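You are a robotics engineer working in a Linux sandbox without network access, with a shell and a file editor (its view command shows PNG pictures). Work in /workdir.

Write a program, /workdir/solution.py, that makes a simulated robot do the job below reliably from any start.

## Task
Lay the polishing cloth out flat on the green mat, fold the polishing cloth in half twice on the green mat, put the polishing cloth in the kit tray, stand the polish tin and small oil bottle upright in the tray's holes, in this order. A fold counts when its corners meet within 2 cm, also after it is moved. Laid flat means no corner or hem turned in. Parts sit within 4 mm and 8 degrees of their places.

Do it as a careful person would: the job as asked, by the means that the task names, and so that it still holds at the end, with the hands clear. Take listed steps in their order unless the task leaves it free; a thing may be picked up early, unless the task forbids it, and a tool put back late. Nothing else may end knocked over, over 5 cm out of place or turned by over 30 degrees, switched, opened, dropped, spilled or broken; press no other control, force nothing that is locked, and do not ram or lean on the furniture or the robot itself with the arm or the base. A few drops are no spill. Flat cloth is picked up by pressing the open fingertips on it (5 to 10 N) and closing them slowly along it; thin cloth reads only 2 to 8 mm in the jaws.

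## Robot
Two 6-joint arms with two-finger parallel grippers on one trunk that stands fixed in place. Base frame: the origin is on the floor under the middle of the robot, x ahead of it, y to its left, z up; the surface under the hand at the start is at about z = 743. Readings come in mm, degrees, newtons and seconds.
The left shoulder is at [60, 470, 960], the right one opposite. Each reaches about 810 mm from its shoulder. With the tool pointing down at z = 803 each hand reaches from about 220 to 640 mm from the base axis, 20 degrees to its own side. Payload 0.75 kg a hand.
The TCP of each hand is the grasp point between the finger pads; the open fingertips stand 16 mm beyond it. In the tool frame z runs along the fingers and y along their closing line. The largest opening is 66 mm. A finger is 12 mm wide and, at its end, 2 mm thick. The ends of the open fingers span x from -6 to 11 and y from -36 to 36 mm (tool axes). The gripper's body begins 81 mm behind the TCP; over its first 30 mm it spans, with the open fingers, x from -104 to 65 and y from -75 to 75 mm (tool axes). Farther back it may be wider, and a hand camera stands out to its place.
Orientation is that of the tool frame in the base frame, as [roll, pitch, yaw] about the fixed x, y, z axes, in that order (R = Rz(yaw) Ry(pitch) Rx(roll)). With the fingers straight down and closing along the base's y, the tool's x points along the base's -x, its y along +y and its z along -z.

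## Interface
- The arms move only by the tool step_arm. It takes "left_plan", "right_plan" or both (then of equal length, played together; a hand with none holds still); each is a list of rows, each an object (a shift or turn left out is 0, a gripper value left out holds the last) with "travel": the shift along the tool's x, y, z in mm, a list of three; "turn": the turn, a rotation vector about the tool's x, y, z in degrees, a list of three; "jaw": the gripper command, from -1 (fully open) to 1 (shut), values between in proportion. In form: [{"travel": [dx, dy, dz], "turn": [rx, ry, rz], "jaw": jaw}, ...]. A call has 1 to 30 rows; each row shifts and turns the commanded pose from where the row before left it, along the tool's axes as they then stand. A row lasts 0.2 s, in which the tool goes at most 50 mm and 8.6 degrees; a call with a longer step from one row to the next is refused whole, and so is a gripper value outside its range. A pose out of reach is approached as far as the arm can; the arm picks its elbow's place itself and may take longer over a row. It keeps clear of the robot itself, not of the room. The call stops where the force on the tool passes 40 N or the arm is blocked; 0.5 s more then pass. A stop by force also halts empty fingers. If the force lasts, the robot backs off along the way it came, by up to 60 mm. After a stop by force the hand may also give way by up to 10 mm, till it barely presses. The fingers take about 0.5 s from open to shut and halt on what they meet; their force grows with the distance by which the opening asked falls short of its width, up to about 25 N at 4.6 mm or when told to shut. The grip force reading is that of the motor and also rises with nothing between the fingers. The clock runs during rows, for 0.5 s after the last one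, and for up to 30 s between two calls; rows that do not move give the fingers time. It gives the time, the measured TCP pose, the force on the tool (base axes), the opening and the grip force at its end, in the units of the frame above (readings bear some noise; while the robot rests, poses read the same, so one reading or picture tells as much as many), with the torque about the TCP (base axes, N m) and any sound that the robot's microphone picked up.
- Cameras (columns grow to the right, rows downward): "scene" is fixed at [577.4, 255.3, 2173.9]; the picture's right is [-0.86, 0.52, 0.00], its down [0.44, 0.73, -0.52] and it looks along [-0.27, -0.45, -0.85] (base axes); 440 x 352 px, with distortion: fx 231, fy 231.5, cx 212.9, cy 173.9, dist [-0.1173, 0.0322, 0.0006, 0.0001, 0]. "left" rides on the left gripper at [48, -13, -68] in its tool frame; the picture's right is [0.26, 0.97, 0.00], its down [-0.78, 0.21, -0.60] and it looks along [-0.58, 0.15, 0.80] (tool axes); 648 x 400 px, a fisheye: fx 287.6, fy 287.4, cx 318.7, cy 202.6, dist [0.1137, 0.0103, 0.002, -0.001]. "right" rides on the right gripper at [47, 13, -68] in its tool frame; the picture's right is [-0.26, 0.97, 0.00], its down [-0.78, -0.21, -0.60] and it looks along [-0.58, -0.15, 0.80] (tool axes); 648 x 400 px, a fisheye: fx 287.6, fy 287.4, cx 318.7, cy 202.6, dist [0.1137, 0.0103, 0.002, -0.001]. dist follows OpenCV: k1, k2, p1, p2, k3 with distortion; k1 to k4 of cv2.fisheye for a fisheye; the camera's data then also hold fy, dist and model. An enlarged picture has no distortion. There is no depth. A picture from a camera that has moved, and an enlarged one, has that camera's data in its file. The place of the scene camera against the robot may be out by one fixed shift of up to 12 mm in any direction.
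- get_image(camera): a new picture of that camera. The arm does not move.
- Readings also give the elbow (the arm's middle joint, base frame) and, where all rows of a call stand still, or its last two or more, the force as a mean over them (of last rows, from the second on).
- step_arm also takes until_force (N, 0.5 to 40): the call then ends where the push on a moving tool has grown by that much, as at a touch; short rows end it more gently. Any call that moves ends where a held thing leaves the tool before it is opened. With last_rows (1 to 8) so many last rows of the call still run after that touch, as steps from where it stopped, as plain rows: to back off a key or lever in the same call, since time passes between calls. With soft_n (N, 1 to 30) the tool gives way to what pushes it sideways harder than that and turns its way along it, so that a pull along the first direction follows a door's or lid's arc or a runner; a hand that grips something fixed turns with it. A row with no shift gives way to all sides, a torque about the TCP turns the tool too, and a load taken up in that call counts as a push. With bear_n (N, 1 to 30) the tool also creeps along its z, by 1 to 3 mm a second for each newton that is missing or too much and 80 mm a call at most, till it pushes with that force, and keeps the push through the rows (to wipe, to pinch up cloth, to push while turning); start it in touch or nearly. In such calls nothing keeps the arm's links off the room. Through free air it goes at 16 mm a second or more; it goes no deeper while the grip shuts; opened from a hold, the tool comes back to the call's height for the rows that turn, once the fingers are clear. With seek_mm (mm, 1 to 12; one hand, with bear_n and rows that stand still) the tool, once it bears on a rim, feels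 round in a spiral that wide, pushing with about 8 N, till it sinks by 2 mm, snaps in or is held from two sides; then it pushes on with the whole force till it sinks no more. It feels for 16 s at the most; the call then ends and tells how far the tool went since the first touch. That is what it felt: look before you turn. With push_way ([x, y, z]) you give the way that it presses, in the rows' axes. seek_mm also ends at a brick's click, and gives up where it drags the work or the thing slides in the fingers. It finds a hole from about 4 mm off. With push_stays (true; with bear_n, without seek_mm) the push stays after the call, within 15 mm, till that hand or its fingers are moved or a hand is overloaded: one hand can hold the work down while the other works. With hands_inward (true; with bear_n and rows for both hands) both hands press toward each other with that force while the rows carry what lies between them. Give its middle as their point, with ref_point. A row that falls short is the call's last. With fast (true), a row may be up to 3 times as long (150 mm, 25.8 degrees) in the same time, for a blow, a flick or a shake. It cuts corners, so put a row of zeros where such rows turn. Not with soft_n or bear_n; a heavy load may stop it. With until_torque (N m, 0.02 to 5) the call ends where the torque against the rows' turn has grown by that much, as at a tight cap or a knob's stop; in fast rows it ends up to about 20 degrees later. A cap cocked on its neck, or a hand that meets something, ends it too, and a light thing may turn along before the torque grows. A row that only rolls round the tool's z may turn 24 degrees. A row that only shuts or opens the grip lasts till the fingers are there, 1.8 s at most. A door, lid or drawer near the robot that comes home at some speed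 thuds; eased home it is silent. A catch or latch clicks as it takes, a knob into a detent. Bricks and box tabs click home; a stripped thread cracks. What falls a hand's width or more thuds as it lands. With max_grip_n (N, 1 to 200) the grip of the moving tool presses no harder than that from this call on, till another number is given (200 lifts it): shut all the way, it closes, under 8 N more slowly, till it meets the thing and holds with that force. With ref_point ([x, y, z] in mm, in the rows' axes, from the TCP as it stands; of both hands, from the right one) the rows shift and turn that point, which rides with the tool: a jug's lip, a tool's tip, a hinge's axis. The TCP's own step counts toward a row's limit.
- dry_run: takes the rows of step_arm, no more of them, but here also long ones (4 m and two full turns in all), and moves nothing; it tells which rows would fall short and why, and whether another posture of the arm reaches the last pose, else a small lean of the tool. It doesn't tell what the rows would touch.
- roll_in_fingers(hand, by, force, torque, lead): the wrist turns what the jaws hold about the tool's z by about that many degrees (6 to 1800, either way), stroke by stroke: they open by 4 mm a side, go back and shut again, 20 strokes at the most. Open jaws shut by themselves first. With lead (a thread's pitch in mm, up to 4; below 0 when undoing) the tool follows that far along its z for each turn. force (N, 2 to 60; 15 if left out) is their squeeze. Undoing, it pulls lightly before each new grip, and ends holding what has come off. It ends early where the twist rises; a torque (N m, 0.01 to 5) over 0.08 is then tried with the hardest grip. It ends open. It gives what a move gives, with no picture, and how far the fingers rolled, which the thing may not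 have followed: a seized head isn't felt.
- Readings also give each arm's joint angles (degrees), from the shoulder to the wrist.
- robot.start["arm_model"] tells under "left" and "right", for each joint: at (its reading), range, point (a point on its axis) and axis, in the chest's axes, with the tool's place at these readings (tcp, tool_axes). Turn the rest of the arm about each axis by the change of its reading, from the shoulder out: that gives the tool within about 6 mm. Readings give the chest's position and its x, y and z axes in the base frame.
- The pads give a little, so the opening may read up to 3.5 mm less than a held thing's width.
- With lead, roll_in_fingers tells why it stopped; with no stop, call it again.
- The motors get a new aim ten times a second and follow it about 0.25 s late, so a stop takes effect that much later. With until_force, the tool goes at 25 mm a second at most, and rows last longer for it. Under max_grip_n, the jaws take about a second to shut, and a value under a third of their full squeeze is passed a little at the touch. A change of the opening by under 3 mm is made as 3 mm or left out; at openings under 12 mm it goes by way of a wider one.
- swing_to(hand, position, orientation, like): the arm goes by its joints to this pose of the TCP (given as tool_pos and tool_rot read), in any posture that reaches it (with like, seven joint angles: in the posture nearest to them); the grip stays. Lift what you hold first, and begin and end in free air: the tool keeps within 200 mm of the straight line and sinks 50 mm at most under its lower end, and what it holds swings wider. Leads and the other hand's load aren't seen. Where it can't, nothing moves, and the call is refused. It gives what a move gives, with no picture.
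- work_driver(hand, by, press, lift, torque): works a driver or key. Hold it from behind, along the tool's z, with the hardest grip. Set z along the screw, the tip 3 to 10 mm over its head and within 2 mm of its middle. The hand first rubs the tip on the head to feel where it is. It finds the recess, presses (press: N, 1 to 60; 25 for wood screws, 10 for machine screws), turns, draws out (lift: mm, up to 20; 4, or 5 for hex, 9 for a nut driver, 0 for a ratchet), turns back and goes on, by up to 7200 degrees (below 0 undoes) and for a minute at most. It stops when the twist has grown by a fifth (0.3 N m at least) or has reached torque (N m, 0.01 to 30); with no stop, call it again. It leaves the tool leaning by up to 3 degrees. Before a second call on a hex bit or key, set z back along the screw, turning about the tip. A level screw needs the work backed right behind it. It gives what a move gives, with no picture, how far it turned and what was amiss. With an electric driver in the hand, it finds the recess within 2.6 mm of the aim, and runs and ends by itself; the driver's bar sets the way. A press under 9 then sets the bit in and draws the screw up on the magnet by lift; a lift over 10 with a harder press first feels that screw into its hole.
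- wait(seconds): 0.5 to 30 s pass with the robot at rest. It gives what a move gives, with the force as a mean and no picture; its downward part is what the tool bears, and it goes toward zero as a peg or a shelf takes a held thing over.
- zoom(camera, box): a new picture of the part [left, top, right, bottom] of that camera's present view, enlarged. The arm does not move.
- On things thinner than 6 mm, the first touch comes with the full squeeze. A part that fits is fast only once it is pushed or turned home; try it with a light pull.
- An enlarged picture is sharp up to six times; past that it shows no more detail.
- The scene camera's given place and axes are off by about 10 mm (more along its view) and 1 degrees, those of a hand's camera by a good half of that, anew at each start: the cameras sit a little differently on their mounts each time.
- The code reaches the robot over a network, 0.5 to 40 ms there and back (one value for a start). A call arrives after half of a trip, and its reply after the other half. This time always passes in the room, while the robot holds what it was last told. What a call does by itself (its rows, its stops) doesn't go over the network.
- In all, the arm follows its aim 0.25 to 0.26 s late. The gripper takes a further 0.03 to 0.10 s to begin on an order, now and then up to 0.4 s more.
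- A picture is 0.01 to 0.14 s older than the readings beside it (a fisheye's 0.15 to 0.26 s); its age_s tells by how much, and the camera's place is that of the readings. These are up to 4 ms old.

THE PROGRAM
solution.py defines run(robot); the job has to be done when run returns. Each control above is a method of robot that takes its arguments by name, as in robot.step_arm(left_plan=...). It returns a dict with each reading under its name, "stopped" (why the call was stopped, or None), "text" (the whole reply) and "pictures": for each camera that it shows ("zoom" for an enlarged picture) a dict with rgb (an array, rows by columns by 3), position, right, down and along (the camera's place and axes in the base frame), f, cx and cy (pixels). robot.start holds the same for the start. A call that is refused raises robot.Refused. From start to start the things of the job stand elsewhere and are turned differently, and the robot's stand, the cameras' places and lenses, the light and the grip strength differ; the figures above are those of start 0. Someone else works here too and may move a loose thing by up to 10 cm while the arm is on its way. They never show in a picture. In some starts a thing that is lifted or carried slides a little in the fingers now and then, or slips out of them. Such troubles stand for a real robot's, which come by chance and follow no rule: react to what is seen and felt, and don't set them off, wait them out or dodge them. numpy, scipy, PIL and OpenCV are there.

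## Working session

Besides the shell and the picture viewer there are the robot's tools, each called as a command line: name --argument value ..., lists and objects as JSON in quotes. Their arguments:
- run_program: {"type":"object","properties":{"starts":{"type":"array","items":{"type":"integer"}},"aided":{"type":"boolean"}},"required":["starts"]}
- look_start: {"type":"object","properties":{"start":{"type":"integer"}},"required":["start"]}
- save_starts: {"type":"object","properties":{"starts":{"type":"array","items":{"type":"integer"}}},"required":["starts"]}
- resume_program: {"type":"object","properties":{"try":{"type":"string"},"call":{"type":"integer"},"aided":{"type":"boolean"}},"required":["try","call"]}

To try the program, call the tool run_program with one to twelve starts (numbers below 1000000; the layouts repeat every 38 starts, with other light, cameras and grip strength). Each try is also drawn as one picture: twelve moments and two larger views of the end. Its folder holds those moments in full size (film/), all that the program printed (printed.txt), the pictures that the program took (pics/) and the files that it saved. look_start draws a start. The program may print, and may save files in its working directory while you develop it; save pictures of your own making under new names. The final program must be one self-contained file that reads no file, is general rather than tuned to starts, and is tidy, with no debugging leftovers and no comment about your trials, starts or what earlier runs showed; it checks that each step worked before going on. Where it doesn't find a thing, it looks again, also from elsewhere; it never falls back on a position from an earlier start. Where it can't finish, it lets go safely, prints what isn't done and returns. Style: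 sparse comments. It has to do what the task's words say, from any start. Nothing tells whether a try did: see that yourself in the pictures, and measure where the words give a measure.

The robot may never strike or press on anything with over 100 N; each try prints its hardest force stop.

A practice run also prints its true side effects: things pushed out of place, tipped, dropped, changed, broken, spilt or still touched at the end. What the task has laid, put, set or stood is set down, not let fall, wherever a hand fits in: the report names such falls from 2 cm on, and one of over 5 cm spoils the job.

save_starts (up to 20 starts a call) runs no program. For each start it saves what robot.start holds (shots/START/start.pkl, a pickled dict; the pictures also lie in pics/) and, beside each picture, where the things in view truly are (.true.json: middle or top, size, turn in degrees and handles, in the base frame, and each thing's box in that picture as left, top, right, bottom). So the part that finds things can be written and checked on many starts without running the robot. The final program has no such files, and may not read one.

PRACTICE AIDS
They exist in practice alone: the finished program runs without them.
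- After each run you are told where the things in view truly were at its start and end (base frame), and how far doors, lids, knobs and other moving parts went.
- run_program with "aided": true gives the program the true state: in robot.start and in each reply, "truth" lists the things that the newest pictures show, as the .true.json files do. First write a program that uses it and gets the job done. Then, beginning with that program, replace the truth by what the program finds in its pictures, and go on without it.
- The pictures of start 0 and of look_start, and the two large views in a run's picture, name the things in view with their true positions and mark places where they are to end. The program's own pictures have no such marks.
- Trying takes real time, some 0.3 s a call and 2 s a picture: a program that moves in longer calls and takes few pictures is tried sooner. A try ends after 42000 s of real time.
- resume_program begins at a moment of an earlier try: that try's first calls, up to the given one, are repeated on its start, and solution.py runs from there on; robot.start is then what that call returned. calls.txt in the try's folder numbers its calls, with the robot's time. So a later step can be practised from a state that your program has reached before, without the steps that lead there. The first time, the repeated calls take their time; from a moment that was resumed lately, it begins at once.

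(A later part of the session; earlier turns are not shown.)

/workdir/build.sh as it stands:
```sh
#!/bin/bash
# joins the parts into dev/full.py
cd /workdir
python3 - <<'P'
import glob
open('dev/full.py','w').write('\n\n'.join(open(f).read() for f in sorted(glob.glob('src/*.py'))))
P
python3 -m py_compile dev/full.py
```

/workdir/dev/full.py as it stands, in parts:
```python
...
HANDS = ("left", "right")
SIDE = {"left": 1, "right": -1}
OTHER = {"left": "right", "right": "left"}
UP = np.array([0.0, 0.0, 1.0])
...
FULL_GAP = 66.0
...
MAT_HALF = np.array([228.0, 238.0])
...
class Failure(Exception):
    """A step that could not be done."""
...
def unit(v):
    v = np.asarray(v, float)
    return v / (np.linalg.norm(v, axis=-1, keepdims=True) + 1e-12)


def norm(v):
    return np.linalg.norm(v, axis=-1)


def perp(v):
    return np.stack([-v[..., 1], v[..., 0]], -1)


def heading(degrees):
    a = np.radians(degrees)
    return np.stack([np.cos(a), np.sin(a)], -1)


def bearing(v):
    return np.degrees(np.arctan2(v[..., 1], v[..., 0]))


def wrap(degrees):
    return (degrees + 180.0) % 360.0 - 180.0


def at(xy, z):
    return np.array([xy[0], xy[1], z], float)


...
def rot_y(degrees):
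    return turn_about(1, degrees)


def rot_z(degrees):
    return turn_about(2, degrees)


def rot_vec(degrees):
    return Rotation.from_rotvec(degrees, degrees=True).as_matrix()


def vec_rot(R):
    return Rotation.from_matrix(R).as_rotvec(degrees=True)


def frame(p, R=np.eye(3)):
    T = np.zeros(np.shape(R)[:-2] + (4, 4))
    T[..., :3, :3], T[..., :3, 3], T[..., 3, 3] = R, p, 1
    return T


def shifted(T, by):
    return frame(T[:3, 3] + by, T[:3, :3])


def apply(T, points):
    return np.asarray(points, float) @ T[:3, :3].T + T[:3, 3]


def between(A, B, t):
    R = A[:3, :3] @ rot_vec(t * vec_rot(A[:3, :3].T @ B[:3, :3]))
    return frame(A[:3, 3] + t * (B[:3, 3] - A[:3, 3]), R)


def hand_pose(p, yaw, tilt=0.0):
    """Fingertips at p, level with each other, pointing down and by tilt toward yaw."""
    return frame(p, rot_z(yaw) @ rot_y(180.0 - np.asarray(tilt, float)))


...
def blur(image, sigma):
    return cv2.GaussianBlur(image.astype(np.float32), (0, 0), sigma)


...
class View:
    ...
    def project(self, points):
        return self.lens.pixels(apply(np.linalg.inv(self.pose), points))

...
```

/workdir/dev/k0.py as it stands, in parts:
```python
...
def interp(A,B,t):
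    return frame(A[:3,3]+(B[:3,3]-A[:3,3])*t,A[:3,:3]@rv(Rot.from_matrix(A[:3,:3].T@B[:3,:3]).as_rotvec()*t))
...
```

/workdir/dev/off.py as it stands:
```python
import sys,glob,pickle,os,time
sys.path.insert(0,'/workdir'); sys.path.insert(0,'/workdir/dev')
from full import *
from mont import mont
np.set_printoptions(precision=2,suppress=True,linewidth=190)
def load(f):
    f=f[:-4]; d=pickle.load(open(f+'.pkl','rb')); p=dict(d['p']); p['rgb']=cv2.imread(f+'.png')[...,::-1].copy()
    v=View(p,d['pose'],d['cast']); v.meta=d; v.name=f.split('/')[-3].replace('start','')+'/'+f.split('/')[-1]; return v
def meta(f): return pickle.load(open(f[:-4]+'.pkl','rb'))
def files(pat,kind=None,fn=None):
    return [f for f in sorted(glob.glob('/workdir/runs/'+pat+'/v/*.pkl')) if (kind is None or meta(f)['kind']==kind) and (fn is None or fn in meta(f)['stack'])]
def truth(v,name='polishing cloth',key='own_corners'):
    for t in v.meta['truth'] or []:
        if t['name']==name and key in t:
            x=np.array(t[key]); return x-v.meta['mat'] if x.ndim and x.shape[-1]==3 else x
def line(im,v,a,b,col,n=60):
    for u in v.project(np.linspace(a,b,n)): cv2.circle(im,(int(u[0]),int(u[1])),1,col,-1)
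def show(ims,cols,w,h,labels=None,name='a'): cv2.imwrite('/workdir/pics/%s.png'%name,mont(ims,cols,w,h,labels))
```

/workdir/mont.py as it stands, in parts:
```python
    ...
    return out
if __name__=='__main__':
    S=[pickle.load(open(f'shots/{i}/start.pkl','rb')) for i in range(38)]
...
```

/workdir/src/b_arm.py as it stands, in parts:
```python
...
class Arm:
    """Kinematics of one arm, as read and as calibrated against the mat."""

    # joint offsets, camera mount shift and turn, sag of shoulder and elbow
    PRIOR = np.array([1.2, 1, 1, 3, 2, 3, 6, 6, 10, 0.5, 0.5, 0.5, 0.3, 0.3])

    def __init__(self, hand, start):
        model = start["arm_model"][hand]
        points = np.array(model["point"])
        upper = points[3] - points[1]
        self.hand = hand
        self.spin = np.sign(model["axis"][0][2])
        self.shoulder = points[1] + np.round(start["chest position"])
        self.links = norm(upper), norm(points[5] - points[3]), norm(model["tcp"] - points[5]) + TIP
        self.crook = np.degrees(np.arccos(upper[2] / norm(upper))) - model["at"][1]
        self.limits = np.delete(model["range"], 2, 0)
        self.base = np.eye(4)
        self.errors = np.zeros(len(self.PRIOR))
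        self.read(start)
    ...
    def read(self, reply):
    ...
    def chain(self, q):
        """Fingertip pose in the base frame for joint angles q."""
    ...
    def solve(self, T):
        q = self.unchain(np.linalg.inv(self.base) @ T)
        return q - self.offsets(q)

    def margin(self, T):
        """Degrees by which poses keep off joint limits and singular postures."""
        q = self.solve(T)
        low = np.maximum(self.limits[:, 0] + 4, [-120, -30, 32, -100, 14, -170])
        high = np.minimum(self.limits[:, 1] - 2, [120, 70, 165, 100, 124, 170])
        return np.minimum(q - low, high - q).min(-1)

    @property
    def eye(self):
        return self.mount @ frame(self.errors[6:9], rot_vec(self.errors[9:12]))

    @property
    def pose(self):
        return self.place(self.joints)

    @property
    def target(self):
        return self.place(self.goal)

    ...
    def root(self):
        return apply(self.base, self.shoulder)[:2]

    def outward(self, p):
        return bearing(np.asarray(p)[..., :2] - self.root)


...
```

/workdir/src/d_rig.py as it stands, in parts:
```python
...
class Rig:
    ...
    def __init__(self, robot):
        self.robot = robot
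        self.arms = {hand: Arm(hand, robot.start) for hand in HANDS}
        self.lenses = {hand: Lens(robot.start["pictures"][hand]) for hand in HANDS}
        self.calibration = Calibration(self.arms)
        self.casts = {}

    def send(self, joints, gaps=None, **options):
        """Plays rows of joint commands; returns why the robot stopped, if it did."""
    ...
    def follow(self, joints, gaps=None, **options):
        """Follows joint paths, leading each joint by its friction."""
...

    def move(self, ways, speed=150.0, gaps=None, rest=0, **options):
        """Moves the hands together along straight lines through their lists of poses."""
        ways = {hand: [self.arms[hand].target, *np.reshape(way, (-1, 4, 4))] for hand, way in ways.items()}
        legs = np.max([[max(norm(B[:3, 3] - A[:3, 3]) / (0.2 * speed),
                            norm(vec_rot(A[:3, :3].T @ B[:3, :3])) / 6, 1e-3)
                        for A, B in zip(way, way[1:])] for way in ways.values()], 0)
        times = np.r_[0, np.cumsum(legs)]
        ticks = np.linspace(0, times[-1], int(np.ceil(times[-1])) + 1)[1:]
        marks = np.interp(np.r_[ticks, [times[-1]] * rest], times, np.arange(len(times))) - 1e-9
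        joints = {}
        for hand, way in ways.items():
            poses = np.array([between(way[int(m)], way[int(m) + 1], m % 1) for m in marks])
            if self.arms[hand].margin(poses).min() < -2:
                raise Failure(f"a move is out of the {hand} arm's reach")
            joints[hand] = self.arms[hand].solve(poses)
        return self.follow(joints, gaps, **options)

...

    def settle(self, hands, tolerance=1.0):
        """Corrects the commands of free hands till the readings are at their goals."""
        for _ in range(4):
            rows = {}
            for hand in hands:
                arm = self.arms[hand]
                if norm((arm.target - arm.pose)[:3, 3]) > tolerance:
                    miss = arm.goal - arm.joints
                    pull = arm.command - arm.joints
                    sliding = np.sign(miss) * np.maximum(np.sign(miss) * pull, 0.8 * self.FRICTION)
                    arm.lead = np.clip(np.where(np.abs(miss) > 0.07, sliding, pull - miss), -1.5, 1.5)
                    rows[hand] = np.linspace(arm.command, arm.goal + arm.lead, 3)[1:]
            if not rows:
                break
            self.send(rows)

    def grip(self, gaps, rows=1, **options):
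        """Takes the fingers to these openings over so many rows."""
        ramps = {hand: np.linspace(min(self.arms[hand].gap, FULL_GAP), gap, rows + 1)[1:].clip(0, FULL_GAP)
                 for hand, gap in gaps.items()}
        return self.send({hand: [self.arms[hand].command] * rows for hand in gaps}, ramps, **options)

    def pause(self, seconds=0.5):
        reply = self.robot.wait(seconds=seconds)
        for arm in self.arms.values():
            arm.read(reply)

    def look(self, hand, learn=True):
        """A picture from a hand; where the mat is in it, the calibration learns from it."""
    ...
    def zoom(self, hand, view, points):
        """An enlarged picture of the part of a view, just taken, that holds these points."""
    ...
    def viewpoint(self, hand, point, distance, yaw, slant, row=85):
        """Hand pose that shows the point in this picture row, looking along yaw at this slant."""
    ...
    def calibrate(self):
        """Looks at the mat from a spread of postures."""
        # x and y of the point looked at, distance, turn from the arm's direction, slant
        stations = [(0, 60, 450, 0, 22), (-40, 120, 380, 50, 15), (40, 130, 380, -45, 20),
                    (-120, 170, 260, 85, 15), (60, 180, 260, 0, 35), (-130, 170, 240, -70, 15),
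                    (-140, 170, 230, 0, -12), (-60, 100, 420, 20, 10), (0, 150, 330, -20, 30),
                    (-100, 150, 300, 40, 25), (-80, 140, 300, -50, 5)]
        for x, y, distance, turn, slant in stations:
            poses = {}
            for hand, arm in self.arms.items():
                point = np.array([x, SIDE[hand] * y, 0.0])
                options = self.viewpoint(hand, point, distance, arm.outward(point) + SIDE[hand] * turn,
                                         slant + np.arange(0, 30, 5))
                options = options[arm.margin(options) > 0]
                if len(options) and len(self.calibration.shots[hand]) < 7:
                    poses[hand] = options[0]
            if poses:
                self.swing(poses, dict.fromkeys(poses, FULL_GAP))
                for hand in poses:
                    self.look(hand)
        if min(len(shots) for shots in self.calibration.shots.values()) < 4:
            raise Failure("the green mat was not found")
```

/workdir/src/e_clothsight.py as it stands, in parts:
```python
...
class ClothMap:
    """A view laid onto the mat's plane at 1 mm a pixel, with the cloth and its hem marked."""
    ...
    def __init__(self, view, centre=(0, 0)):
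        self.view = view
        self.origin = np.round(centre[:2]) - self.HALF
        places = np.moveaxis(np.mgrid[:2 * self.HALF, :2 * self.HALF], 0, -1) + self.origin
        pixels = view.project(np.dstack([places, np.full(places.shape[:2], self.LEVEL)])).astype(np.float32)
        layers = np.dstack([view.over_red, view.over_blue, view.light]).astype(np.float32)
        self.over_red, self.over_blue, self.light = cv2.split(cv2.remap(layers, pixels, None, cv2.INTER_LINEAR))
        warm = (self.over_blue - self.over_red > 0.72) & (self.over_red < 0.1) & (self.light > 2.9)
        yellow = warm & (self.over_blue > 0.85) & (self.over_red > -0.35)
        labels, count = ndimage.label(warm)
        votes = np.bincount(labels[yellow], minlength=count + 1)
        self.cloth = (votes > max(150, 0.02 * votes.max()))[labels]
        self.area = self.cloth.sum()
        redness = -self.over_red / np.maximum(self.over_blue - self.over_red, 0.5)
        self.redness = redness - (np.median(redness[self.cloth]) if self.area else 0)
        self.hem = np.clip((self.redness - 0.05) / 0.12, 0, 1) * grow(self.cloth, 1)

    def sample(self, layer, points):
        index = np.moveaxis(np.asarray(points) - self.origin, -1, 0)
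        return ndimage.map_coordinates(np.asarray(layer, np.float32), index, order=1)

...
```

View /workdir/pics/a.png

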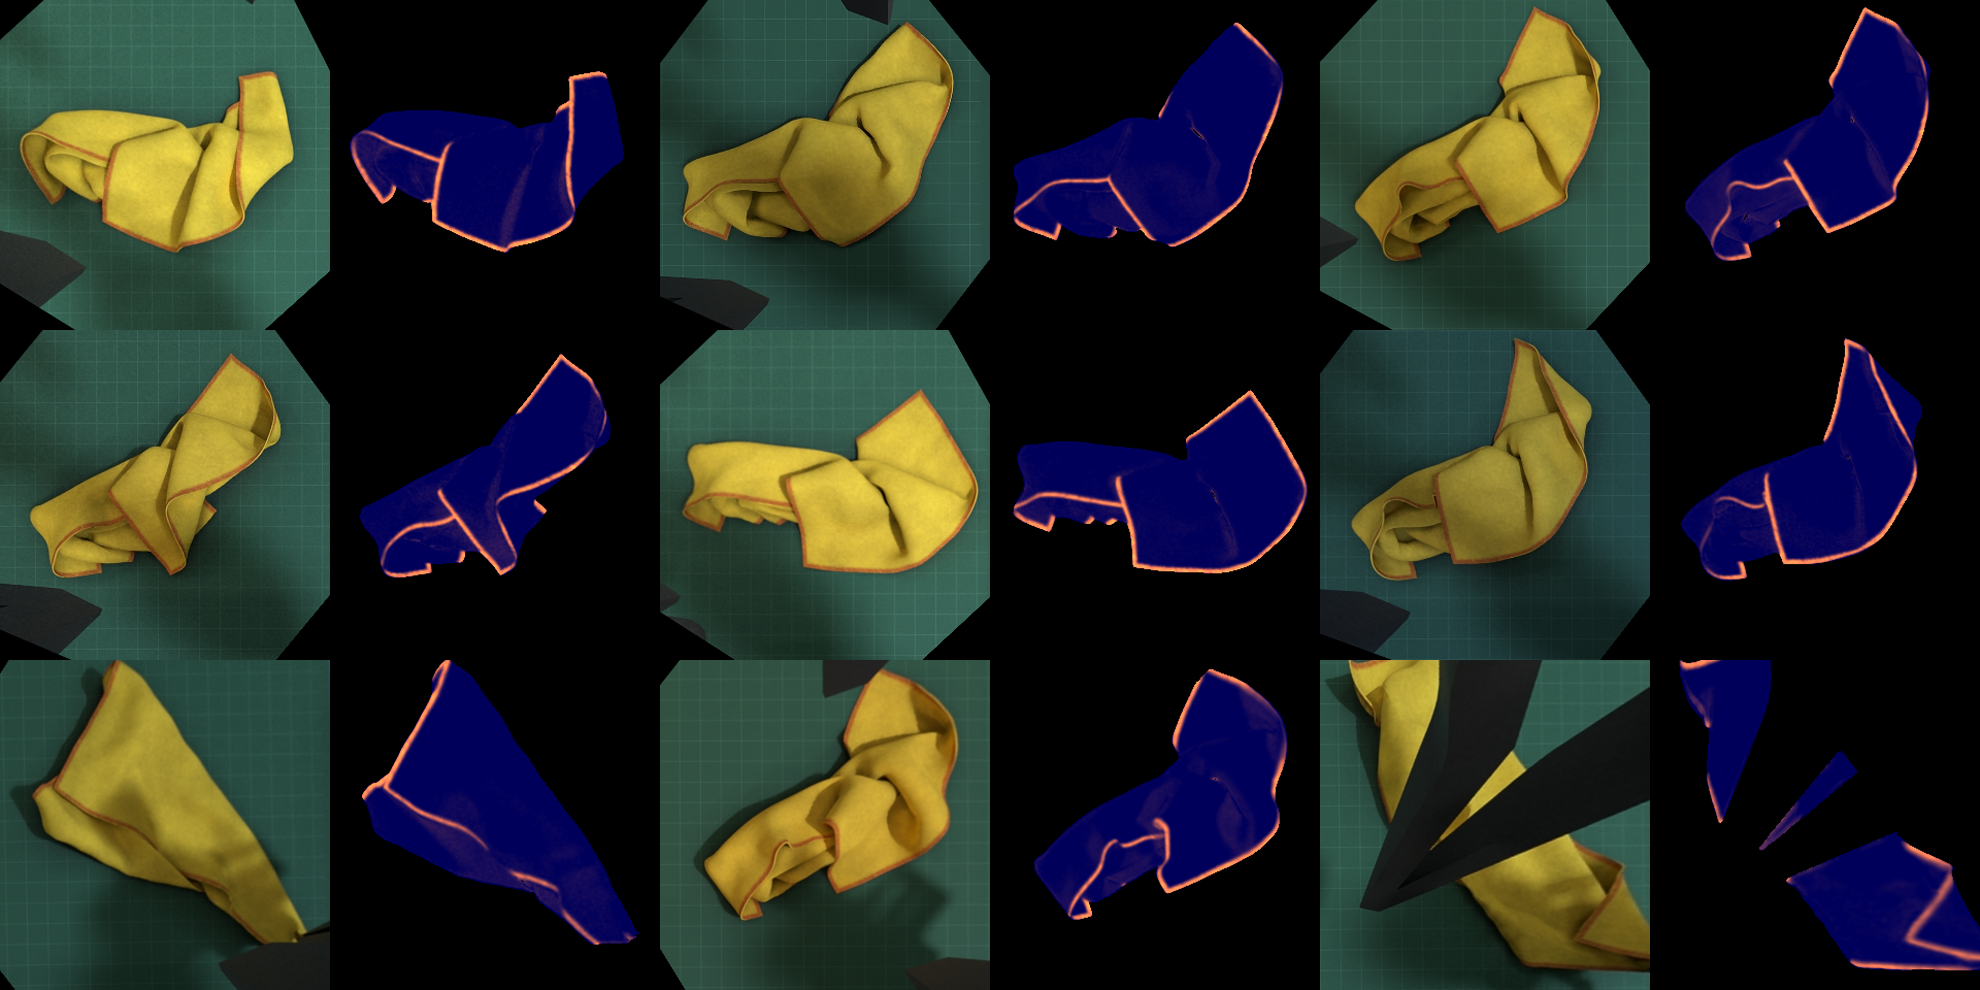

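```bash
cd /workdir; cat > dev/ed.py <<'E'
def rep(f,old,new,n=1):
    f='/workdir/'+f; s=open(f).read(); assert s.count(old)>=1,('missing',old[:60]); assert n is None or s.count(old)==n,('many',old[:60]); open(f,'w').write(s.replace(old,new))
def cut(f,a,b,new):
    f='/workdir/'+f; s=open(f).read(); i=s.index(a); j=s.index(b,i+1) if b else len(s); open(f,'w').write(s[:i]+new+s[j:])
def add(f,new): open('/workdir/'+f,'a').write(new)
E
cd dev; python3 - <<'E'
from ed import *
rep('src/b_arm.py','''0.3, 0.3])
''','''0.3, 0.3])
    # balls (x, y, z from the fingertips, radius) that cover the hand; the first two are the fingers
    BALLS = np.array([[0, 16, -24, 22], [0, -16, -24, 22], [0, 25, -68, 34], [0, -25, -68, 34],
                      [0, 42, -116, 42], [0, -42, -116, 42], [0, 0, -166, 48], [0, 0, -216, 48],
                      [-76, 0, -108, 40], [40, 0, -98, 28]], float)
    RADII = np.r_[BALLS[:, 3], [45] * 4]
''')
rep('src/b_arm.py','''    @property
    def eye(self):''','''    def balls(self, q):
        """Centres of the balls that cover hand and forearm."""
        T = self.place(q)
        hand = self.BALLS[:, :3] @ np.swapaxes(T[..., :3, :3], -1, -2) + T[..., None, :3, 3]
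        forearm = (rot_z(self.spin * q[..., 0]) @ rot_y(q[..., 1] + q[..., 2]))[..., None, :, 2]
        return np.concatenate([hand, hand[..., 7:8, :] - forearm * np.arange(60, 250, 60)[:, None]], -2)

    def reaching(self, points, yaws, least=0.0):
        """Poses along a path, at these yaws, leaning outward no more than the reach needs."""
        points = np.reshape(points, (-1, 3))
        out = self.outward(points)[:, None]
        twist = rot_z(np.reshape(yaws, (-1, 1)) - out) @ rot_y(180.0)
        tilts = np.arange(least, 96.0, 2.0)[None]
        margins = self.margin(frame(points[:, None], rot_z(out) @ rot_y(-tilts) @ twist))
        needed = tilts[0, np.argmax(np.minimum(margins, 4.0), 1)]
        run = np.r_[0, np.cumsum(norm(np.diff(points, axis=0)))]
        eased = (needed - 0.25 * np.abs(run - run[:, None])).max(1)
        return frame(points, (rot_z(out) @ rot_y(-eased[:, None]) @ twist)[:, 0])

    @property
    def yaw(self):
        """The hand's turn about the vertical, with its lean taken out."""
        R = self.target[:3, :3] @ rot_y(180.0)
        yaw = np.degrees(np.arctan2(R[1, 0] - R[0, 1], R[0, 0] + R[1, 1]))
        out = self.outward(self.target[:3, 3])
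        return out + wrap(yaw - out)

    @property
    def home(self):
        p = at(self.root + [290, -SIDE[self.hand] * 90], 250)
        return hand_pose(p, self.outward(p))

    @property
    def eye(self):''')
cut('src/d_rig.py','    def move(self','    def settle','''    def room(self, hand, joints):
        """Clearance of an arm from the bench, the robot's own plate and the things about."""
        arm = self.arms[hand]
        balls = arm.balls(joints)
        plate = apply(arm.base, self.PLATE_EDGE)
        gaps = [balls[..., 2:, 2] - arm.RADII[2:], norm(np.maximum((balls - plate)[..., ::2], 0)) - arm.RADII]
        for centre, half, top in self.things.values():
            outside = np.concatenate([np.abs(balls[..., :2] - centre) - half, balls[..., 2:] - top], -1)
            gaps.append(norm(np.maximum(outside, 0)) - arm.RADII)
        return np.concatenate(gaps, -1).min(-1)

    def apart(self, joints):
        """Clearance between the arms; one that is not named stands still."""
        left, right = (arm.balls(joints.get(hand, arm.goal)) for hand, arm in self.arms.items())
        gaps = norm(left[..., :, None, :] - right[..., None, :, :]) - Arm.RADII - Arm.RADII[:, None]
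        return gaps.min((-1, -2))

    def feasible(self, poses, slack=0.0):
        """Which of the hands' poses are within reach and clear of everything."""
        joints = {hand: self.arms[hand].solve(T) for hand, T in poses.items()}
        ok = self.apart(joints) > 10 - 5 * slack
        for hand, T in poses.items():
            ok = ok & (self.arms[hand].margin(T) > -slack) & (self.room(hand, joints[hand]) > 6 - 3 * slack)
        return ok

    def move(self, ways, speed=150.0, gaps=None, rest=0, ease=False, **options):
        """Moves the hands together along straight lines through their lists of poses."""
        ways = {hand: [self.arms[hand].target, *np.reshape(way, (-1, 4, 4))] for hand, way in ways.items()}
        legs = np.max([[max(norm(B[:3, 3] - A[:3, 3]) / (0.2 * speed),
                            norm(vec_rot(A[:3, :3].T @ B[:3, :3])) / 6, 1e-3)
                        for A, B in zip(way, way[1:])] for way in ways.values()], 0)
        times = np.r_[0, np.cumsum(legs)]
        count = int(np.ceil(times[-1])) + 3 * ease
        pace = np.minimum(np.minimum(np.arange(count), np.arange(count)[::-1]) + 1, 4 if ease else 1)
        ticks = np.r_[np.cumsum(pace) / pace.sum(), np.ones(rest)] * times[-1]
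        marks = np.interp(ticks, times, np.arange(len(times))) - 1e-9
        poses = {hand: np.array([between(way[int(m)], way[int(m) + 1], m % 1) for m in marks])
                 for hand, way in ways.items()}
        if not self.feasible({hand: T[min(2, count - 1):] for hand, T in poses.items()}, slack=3).all():
            raise Failure("a move was out of reach or in the way of something")
        return self.follow({hand: self.arms[hand].solve(T) for hand, T in poses.items()}, gaps, **options)

    def route(self, stages):
        """Joint paths through these stages, or None if they come too near something."""
        here = {hand: arm.goal for hand, arm in self.arms.items()}
        legs = []
        for stage in stages:
            count = 1
            for hand, end in stage.items():
                tools = self.arms[hand].chain(np.linspace(here[hand], end, 21))
                steps = np.linalg.inv(tools[:-1]) @ tools[1:]
                count = max(count, norm(steps[:, :3, 3]).max() / 1.9, norm(vec_rot(steps[:, :3, :3])).max() / 0.31)
            legs.append({hand: np.linspace(q, stage.get(hand, q), int(np.ceil(count)) + 1) for hand, q in here.items()})
            here.update(stage)
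            checks = [(self.apart(legs[-1]), 25)]
            for hand in stage:
                checks.append((self.room(hand, legs[-1][hand]), 25))
                checks.append((self.arms[hand].place(legs[-1][hand])[:, 2, 3], 100))
            if any(gaps.min() < min(wanted, gaps[0] - 3, gaps[-1] - 3) for gaps, wanted in checks):
                return None
        moving = {hand for stage in stages for hand in stage}
        return {hand: np.vstack([leg[hand][1:] for leg in legs]) for hand in moving}

    def swing(self, poses, gaps=None):
        """Moves the hands through free air by their joints, by a detour if need be."""
        ends = {hand: self.arms[hand].solve(pose) for hand, pose in poses.items()}
        homes = {hand: self.arms[hand].solve(self.arms[hand].home) for hand in poses}
        singly = [{hand: end} for hand, end in ends.items()]
        plans = [[ends], singly, singly[::-1]]
        for share in (0.15, 0.3, 0.6, 1.0):
            plans.append([{hand: share * homes[hand] + (1 - share) * (self.arms[hand].goal + end) / 2
                           for hand, end in ends.items()}, ends])
        for order in itertools.permutations(poses):
            backs = [{hand: np.r_[self.arms[hand].goal[0], homes[hand][1:5], self.arms[hand].goal[5]]} for hand in order]
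            fronts = {hand: np.r_[end[0], homes[hand][1:5], end[5]] for hand, end in ends.items()}
            plans.append([*backs, fronts, *singly])
        for stages in plans:
            joints = self.route(stages)
            if joints:
                stopped = self.follow(joints, gaps)
                if stopped:
                    raise Failure("an arm was stopped on its way")
                return
        raise Failure("no clear way for the arms")

    def withdraw(self, hands=HANDS):
        """Raises the hands and takes them to their places of rest."""
        low = {hand: self.arms[hand] for hand in hands if self.arms[hand].target[2, 3] < 60}
        if low:
            self.move({hand: shifted(arm.target, UP * (70 - arm.target[2, 3])) for hand, arm in low.items()})
        self.swing({hand: self.arms[hand].home for hand in hands})

''')
rep('src/d_rig.py','''0.35])
''','''0.35])
    PLATE_EDGE = np.array([182.0, 0.0, 835.0])
''')
rep('src/d_rig.py','''        self.casts = {}
''','''        self.casts = {}
        self.things = {}
''')
rep('src/d_rig.py','''options = options[arm.margin(options) > 0]''','''options = options[(arm.margin(options) > 0) & (self.room(hand, arm.solve(options)) > 15)]''')
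rep('src/d_rig.py','''            if poses:
                self.swing''','''            if len(poses) == 2 and not self.feasible(poses):
                hand = min(HANDS, key=lambda h: -len(self.calibration.shots[h]))
                poses[hand] = self.arms[hand].home
            if poses and self.feasible(poses):
                self.swing''')
add('src/e_clothsight.py','''
    def outline(self):
        """The outline at 1 mm steps, anticlockwise, with its inward normals."""
        contours, _ = cv2.findContours(self.cloth.astype(np.uint8), cv2.RETR_EXTERNAL, cv2.CHAIN_APPROX_NONE)
        ring = max(contours, key=cv2.contourArea)[:, 0, ::-1].astype(np.float32)
        ring = ring if cv2.contourArea(ring, True) > 0 else ring[::-1]
        ring = ndimage.gaussian_filter1d(ring, 1.2, axis=0, mode="wrap")
        run = np.r_[0, np.cumsum(norm(np.diff(ring, axis=0)))]
        ring = np.stack([np.interp(np.arange(run[-1]), run, c) for c in ring.T], 1) + self.origin
        return ring, perp(unit(np.roll(ring, -4, 0) - np.roll(ring, 4, 0)))

    def holds(self):
        """Places on the outline to pinch: its tips, and spots along the hem."""
        ring, inward = self.outline()
        depths = np.arange(1, 5)[:, None, None]
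        hem = self.sample(self.hem, ring + depths * inward).max(0)
        bare = self.sample(self.bare, ring - (2 * depths + 2) * inward).max(0)
        ahead, behind = (np.roll(ring, 18 * s, 0) - np.roll(ring, 4 * s, 0) for s in (-1, 1))
        angle = (bearing(behind) - bearing(ahead)) % 360
        sharp = (bearing(np.roll(ring, 9, 0) - ring) - bearing(np.roll(ring, -9, 0) - ring)) % 360
        tips = (sharp == ndimage.minimum_filter1d(sharp, 21, mode="wrap")) & (sharp < 140)
        spots = (np.arange(len(ring)) % 8 == 0) & (np.abs(angle - 175) < 35)
        flaws = np.maximum(self.hem, np.clip(np.hypot(*np.gradient(blur(self.light, 1.0))) / 0.06 - 0.5, 0, 1))
        flaws = np.where(self.cloth, flaws, 1)
        found = []
        for i in np.flatnonzero(tips | spots):
            sides = [np.arange(i + 3 * s, i + 24 * s, s) % len(ring) for s in (-1, 1)]
            if min(bare[side].mean() for side in sides) < 0.5:
                continue
            middle = bearing(ahead[i]) + angle[i] / 2
            fan = heading(middle + np.linspace(-0.4, 0.4, 7) * angle[i]) * np.arange(0, 24, 3)[:, None, None]
            inner = ring[i] + heading(middle) * (12 if tips[i] else 9) + fan
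            hemmed = np.prod([hem[side].mean() for side in sides]) ** 0.5
            square = np.exp(-((angle[i] - 88) / 40) ** 2 - (max(sharp[i] - angle[i] - 12, 0) / 25) ** 2)
            plain = np.exp(-3 * self.sample(flaws, inner).mean())
            found.append(Hold(at(ring[i], self.LEVEL), heading(middle), tips[i], hemmed, tips[i] * hemmed * square, plain))
        return found


class Hold:
    """A place to pinch, with how much it looks like hem, like a corner and like one flat layer."""

    def __init__(self, point, inward, tip, hem, corner, plain):
        self.point, self.inward, self.tip = point, inward, tip
        self.hem, self.corner, self.plain = hem, corner, plain
        self.sure = False


def matched_holds(first, second):
    """The holds of two maps; those that both show get their true place."""
    holds = [first.holds(), second.holds()]
    levels = np.arange(0, 46.0)[:, None]

    def ray(sheet, hold):
        eye = sheet.view.pose[:3, 3]
        return hold.point + (eye - hold.point) * (levels - hold.point[2]) / (eye[2] - hold.point[2])

    pairs = []
    for a, b in itertools.product(*[[hold for hold in side if hold.tip] for side in holds]):
        one, two = ray(first, a), ray(second, b)
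        k = np.argmin(norm(one - two))
        if norm(one[k] - two[k]) < 4.5 and a.inward @ b.inward > 0.6:
            pairs.append((norm(one[k] - two[k]) + 0.1 * k, a, b, (one[k] + two[k]) / 2))
    for _, a, b, point in sorted(pairs, key=lambda pair: pair[0]):
        if not a.sure and b in holds[1]:
            holds[1].remove(b)
            a.point, a.inward, a.sure = point, unit(a.inward + b.inward), True
            for name in ("hem", "corner", "plain"):
                low, high = sorted((getattr(a, name), getattr(b, name)))
                setattr(a, name, 0.3 * low + 0.7 * high)
    for side, other in zip(holds, (second, first)):
        rim = cKDTree(other.outline()[0])
        for hold in side:
            hold.sure = hold.sure or rim.query(hold.point[:2])[0] < 3.5
    return holds[0] + holds[1]
''')
rep('src/e_clothsight.py','''        self.area = self''','''        self.bare = ~self.cloth & (self.light > 2.9) & ((self.over_red > 0.3) | (self.light > 4.3))
        self.area = self''')
E
cd ..; cat > src/f_cloth.py <<'E'
# ---------------------------------------------------------------- handling the cloth

CLOTH = 310.0
DIAGONAL = CLOTH * 2 ** 0.5
PINCH_GAP = 34.0


def ring_of(centre, radius, z=0.0):
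    return np.c_[centre[:2] + radius * heading(np.arange(0, 360, 30)), np.full(12, z)]


class ClothWork:
    """Looks at the cloth, pinches it and carries it."""

    def __init__(self, rig):
        self.rig = rig
        self.arms = rig.arms
        self.centre = np.zeros(2)
        self.radius = 230.0

    def lookout(self, hand, centre, radius, turn=0.0, distance=470.0, others=None):
        """A pose from which the hand sees this patch of the mat past the other arm."""
        rig, arm, other = self.rig, self.arms[hand], self.arms[OTHER[hand]]
        yaws, slants = np.meshgrid(turn + np.arange(-30, 31, 10), np.arange(24, 64, 4))
        poses = rig.viewpoint(hand, at(centre, 0), distance, arm.outward(centre) + yaws.ravel(), slants.ravel(), 125)
        joints = other.solve(others[other.hand]) if others else other.goal
        eyes = (poses @ arm.eye)[:, None, None, :3, 3]
        sights = unit(ring_of(centre, 0.7 * radius)[:, None] - eyes)
        hidden = (norm(np.cross(other.balls(joints) - eyes, sights)) < other.RADII).any(-1).mean(-1)
        room = rig.apart({hand: arm.solve(poses), other.hand: joints})
        cost = slants.ravel() + 0.5 * np.abs(yaws.ravel() - turn) + 60 * hidden + np.maximum(60 - room, 0)
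        ok = rig.feasible({hand: poses, **(others or {})})
        return poses[ok][np.argmin(cost[ok])] if ok.any() else None

    def map_from(self, hand, centre, radius):
        view = self.rig.look(hand)
        sheet = ClothMap(view, centre)
        if sheet.area < 1500:
            return None
        points = sheet.points()
        hull = cv2.convexHull(points[norm(points - centre) < radius + 130].astype(np.float32))
        if hull is None:
            return sheet
        return ClothMap(self.rig.zoom(hand, view, np.vstack([ring_of(p, 22) for p in hull[:, 0]])), centre)

    def survey(self, hands, centre, radius):
        """Maps of the cloth from two sides, by both hands or twice by one."""
        sheets = []
        if len(hands) == 2:
            poses = {"left": self.arms["left"].home}
            for hand in ("right", "left", "right"):
                pose = self.lookout(hand, centre, radius, others={OTHER[hand]: poses[OTHER[hand]]})
                poses[hand] = self.arms[hand].home if pose is None else pose
            self.rig.swing(poses, dict.fromkeys(hands, FULL_GAP))
            sheets = [self.map_from(hand, centre, radius) for hand in hands]
        for turn in (-50, 50) if len(hands) == 1 else ():
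            pose = self.lookout(hands[0], centre, radius, turn, 400)
            if pose is not None:
                self.rig.swing({hands[0]: pose}, {hands[0]: FULL_GAP})
                sheets.append(self.map_from(hands[0], centre, radius))
        return [sheet for sheet in sheets if sheet and sheet.area > 1500]

    def pinch_options(self, hand, hold):
        """Poses that pinch a hold, the best first, and their costs."""
        arm = self.arms[hand]
        turns, tilts = (a.ravel() for a in np.meshgrid(np.arange(-75, 76, 15), np.arange(0, 43, 6)))
        yaws = arm.outward(hold.point) + turns
        sideways = np.abs(heading(yaws) @ hold.inward)
        depth = 8 + 6 * sideways if hold.tip else 3 + 6 * sideways
        points = np.c_[hold.point[:2] + depth[:, None] * hold.inward, 7 * np.sin(np.radians(tilts))]
        poses = hand_pose(points, yaws, tilts)
        away = {OTHER[hand]: self.arms[OTHER[hand]].home}
        ok = np.all([self.rig.feasible({hand: frame(points + z * UP, poses[:, :3, :3]), **away}) for z in (0, 65)], 0)
        ok &= arm.margin(frame(points - 9 * UP, poses[:, :3, :3])) > -1
        cost = (tilts / 60) ** 2 + (turns / 200) ** 2
        order = np.flatnonzero(ok)[np.argsort(cost[ok])]
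        return poses[order], cost[order]

    def pinch(self, poses):
        """Presses the fingertips on the cloth and closes them; tells whether all hold some."""
        rig = self.rig
        rig.swing({hand: shifted(T, 65 * UP) for hand, T in poses.items()}, dict.fromkeys(poses, PINCH_GAP))
        rig.move({hand: shifted(T, 14 * UP) for hand, T in poses.items()}, 90)
        poses = {hand: shifted(T, at((self.arms[hand].target - self.arms[hand].pose)[:2, 3], 0)) for hand, T in poses.items()}
        rig.move({hand: shifted(T, -5 * UP) for hand, T in poses.items()}, 35)
        closing = np.r_[np.linspace(PINCH_GAP, 0, 7)[1:], 0]
        rig.move({hand: shifted(T, -7 * UP) for hand, T in poses.items()}, 1.45, dict.fromkeys(poses, closing))
        rig.move({hand: shifted(T, 20 * UP) for hand, T in poses.items()}, 60)
        return self.holding(poses)

    def holding(self, hands):
        return all(self.arms[hand].gap > 0.4 for hand in hands)

    def path(self, points, yaws=None, starts=None):
        """Poses that take the fingertips through their points, turning the hands to these yaws."""
        ways = {}
        for hand, way in points.items():
            arm = self.arms[hand]
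            way = np.vstack([arm.target[:3, 3], way])
            marks = np.linspace(0, len(way) - 1, max(len(way) - 1, 24) + 1)
            marks = np.union1d(marks.round(6), np.arange(len(way)))
            dense = np.stack([np.interp(marks, np.arange(len(way)), c) for c in way.T], 1)
            turn = np.interp(marks, np.arange(len(way)), np.r_[arm.yaw, np.broadcast_to(yaws[hand] if yaws else arm.yaw, len(way) - 1)])
            poses = arm.reaching(dense, turn)
            left = vec_rot(poses[0, :3, :3].T @ arm.target[:3, :3])
            run = np.r_[0, np.cumsum(norm(np.diff(dense, axis=0)))]
            poses[:, :3, :3] = poses[:, :3, :3] @ rot_vec(left * np.clip(1 - run / 150, 0, 1)[:, None])
            ways[hand] = poses[1:]
        return ways

    def carry(self, points, yaws=None, speed=150.0):
        self.rig.move(self.path(points, yaws), speed, ease=True)
        return self.holding(points)

    def release(self, hands, away=None):
        self.rig.grip(dict.fromkeys(hands, 26))
        self.rig.move({hand: shifted(self.arms[hand].target, 50 * UP) for hand in hands}, 90)

    def trail_plan(self, hand):
        """Where the hand starts and ends to trail the hanging cloth before the other hand."""
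        arm, other, side = self.arms[hand], self.arms[OTHER[hand]], SIDE[hand]
        near = max(-170.0, arm.root[0] + 240)
        best = None
        for x0, y0, x1 in itertools.product(np.arange(near, 101, 30), np.arange(-200, 1, 25), np.arange(near, 171, 40)):
            start, end = np.array([x0, side * y0]), np.array([x1, 195.0 if side > 0 else -260.0])
            height = max(70.0, (DIAGONAL + 50 - norm(end - start)) / 0.75)
            waist = start + 180 * unit(end - start)
            if norm(start - arm.root) < 735 and norm(end - arm.root) < 690 and start[1] < 170:
                cost = max(norm(waist - other.root), 570) + 0.4 * height
                if best is None or cost < best[0]:
                    best = cost, at(start, DIAGONAL + 15), at(end, height), waist
        return best[1:]

    def trail(self, hand, twist):
        """Hangs the cloth from one hand and draws it out on the mat; returns where its wide part lies."""
        arm = self.arms[hand]
        start, end, waist = self.trail_plan(hand)
        here = arm.target[:3, 3]
        yaw = arm.outward((start + end) / 2) + twist
        rise = at(0.6 * here + 0.4 * at(waist, 0), max(here[2], 260))
        self.carry({hand: [rise, at((rise + start) / 2, start[2]), start]}, {hand: [(arm.yaw + yaw) / 2, yaw, yaw]}, 190)
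        self.rig.pause(0.5)
        first = start + at(60 * unit((end - start)[:2]), -45)
        self.carry({hand: [first, end]}, speed=130)
        return waist

    def lay_place(self):
        """Middle of the spread cloth: on the mat and as near the front of the robot as suits."""
        middle = (self.arms["left"].root + self.arms["right"].root) / 2
        free = MAT_HALF - CLOTH / 2 - 28
        return np.clip(middle + [370, 0], -free, free)

    def lay_out(self, span):
        """Hangs the cloth between both hands and draws it onto the mat toward the robot."""
        left, right = (self.arms[hand].target[:3, 3] for hand in HANDS)
        place = self.lay_place()
        top = at(place + [CLOTH / 2 + 45, 0], CLOTH + 15)
        share = np.linspace(0, 1, 13)[1:]
        middles = (left + right) / 2 + (top - (left + right) / 2) * np.c_[share ** 2, share ** 2, np.minimum(1.5 * share, 1)]
        first = bearing(left - right)
        halves = heading(first + wrap(90 - first) * np.minimum(1.5 * share, 1)) / 2
        halves *= np.interp(share, [0, 0.4, 1], [norm(left - right), min(norm(left - right), span - 25), span])[:, None]
        halves = np.c_[halves, 0 * share]
        yaws = {hand: arm.yaw + (-SIDE[hand] * 45 - arm.yaw) * share for hand, arm in self.arms.items()}
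        if not self.carry({hand: middles + SIDE[hand] * halves for hand in HANDS}, yaws):
            return False
        self.rig.pause(0.5)
        way = np.array([top + [-60, 0, -45], at(place + [-CLOTH / 2 + 55, 0], 45), at(place + [-CLOTH / 2 + 8, 0], 10)])
        return self.carry({hand: way + SIDE[hand] * halves[-1] for hand in HANDS}, speed=110)
E
cat > dev/t7.py <<'E'
from off import *
def ortho(M):
    g=np.moveaxis(np.mgrid[:720,:720],0,-1)+M.origin; v=M.view
    return cv2.remap(v.rgb,v.project(np.dstack([g,np.full((720,720),2.)])).astype(np.float32),None,1)[::-1,::-1,::-1].copy()
def px(M,p): return tuple(int(x) for x in (719-(p[:2]-M.origin))[::-1])
def draw(M,H,half=170):
    im=ortho(M)
    for h in H:
        if h.tip:
            cv2.line(im,px(M,h.point),px(M,h.point[:2]-h.inward*10),(255,255,255) if h.sure else (255,0,0),1)
            if h.corner>.1: cv2.putText(im,'%d/%d z%d'%(h.corner*10,h.plain*10,h.point[2]),px(M,h.point[:2]-h.inward*18+[0,25]),0,.4,(255,255,255) if h.sure else (255,150,0),1,cv2.LINE_AA)
        elif h.sure and h.hem>.7 and h.plain>.6: cv2.circle(im,px(M,h.point),1,(255,255,0),-1)
    t=truth(M.view)
    for c in ([] if t is None else t): cv2.circle(im,px(M,c),3,(255,0,255),1)
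    return im[360-half:360+half,360-half:360+half]
if __name__=='__main__':
    ims=[]
    for d in sorted(glob.glob('/workdir/runs/007_*')):
        V=[load(f) for f in files(d.split('/')[-1],'zoom')[:2]]; c=truth(V[0],key='centre'); t=time.time(); M=[ClothMap(v,c) for v in V]; H=matched_holds(*M); print(time.time()-t)
        ims.append(draw(M[1],H))
    show(ims,3,500,500)
E
./build.sh; cd dev; python3 t7.py
```

```text
0.224531888961792
0.21038317680358887
0.19258570671081543
0.1969449520111084
0.19004058837890625
0.19200873374938965
```

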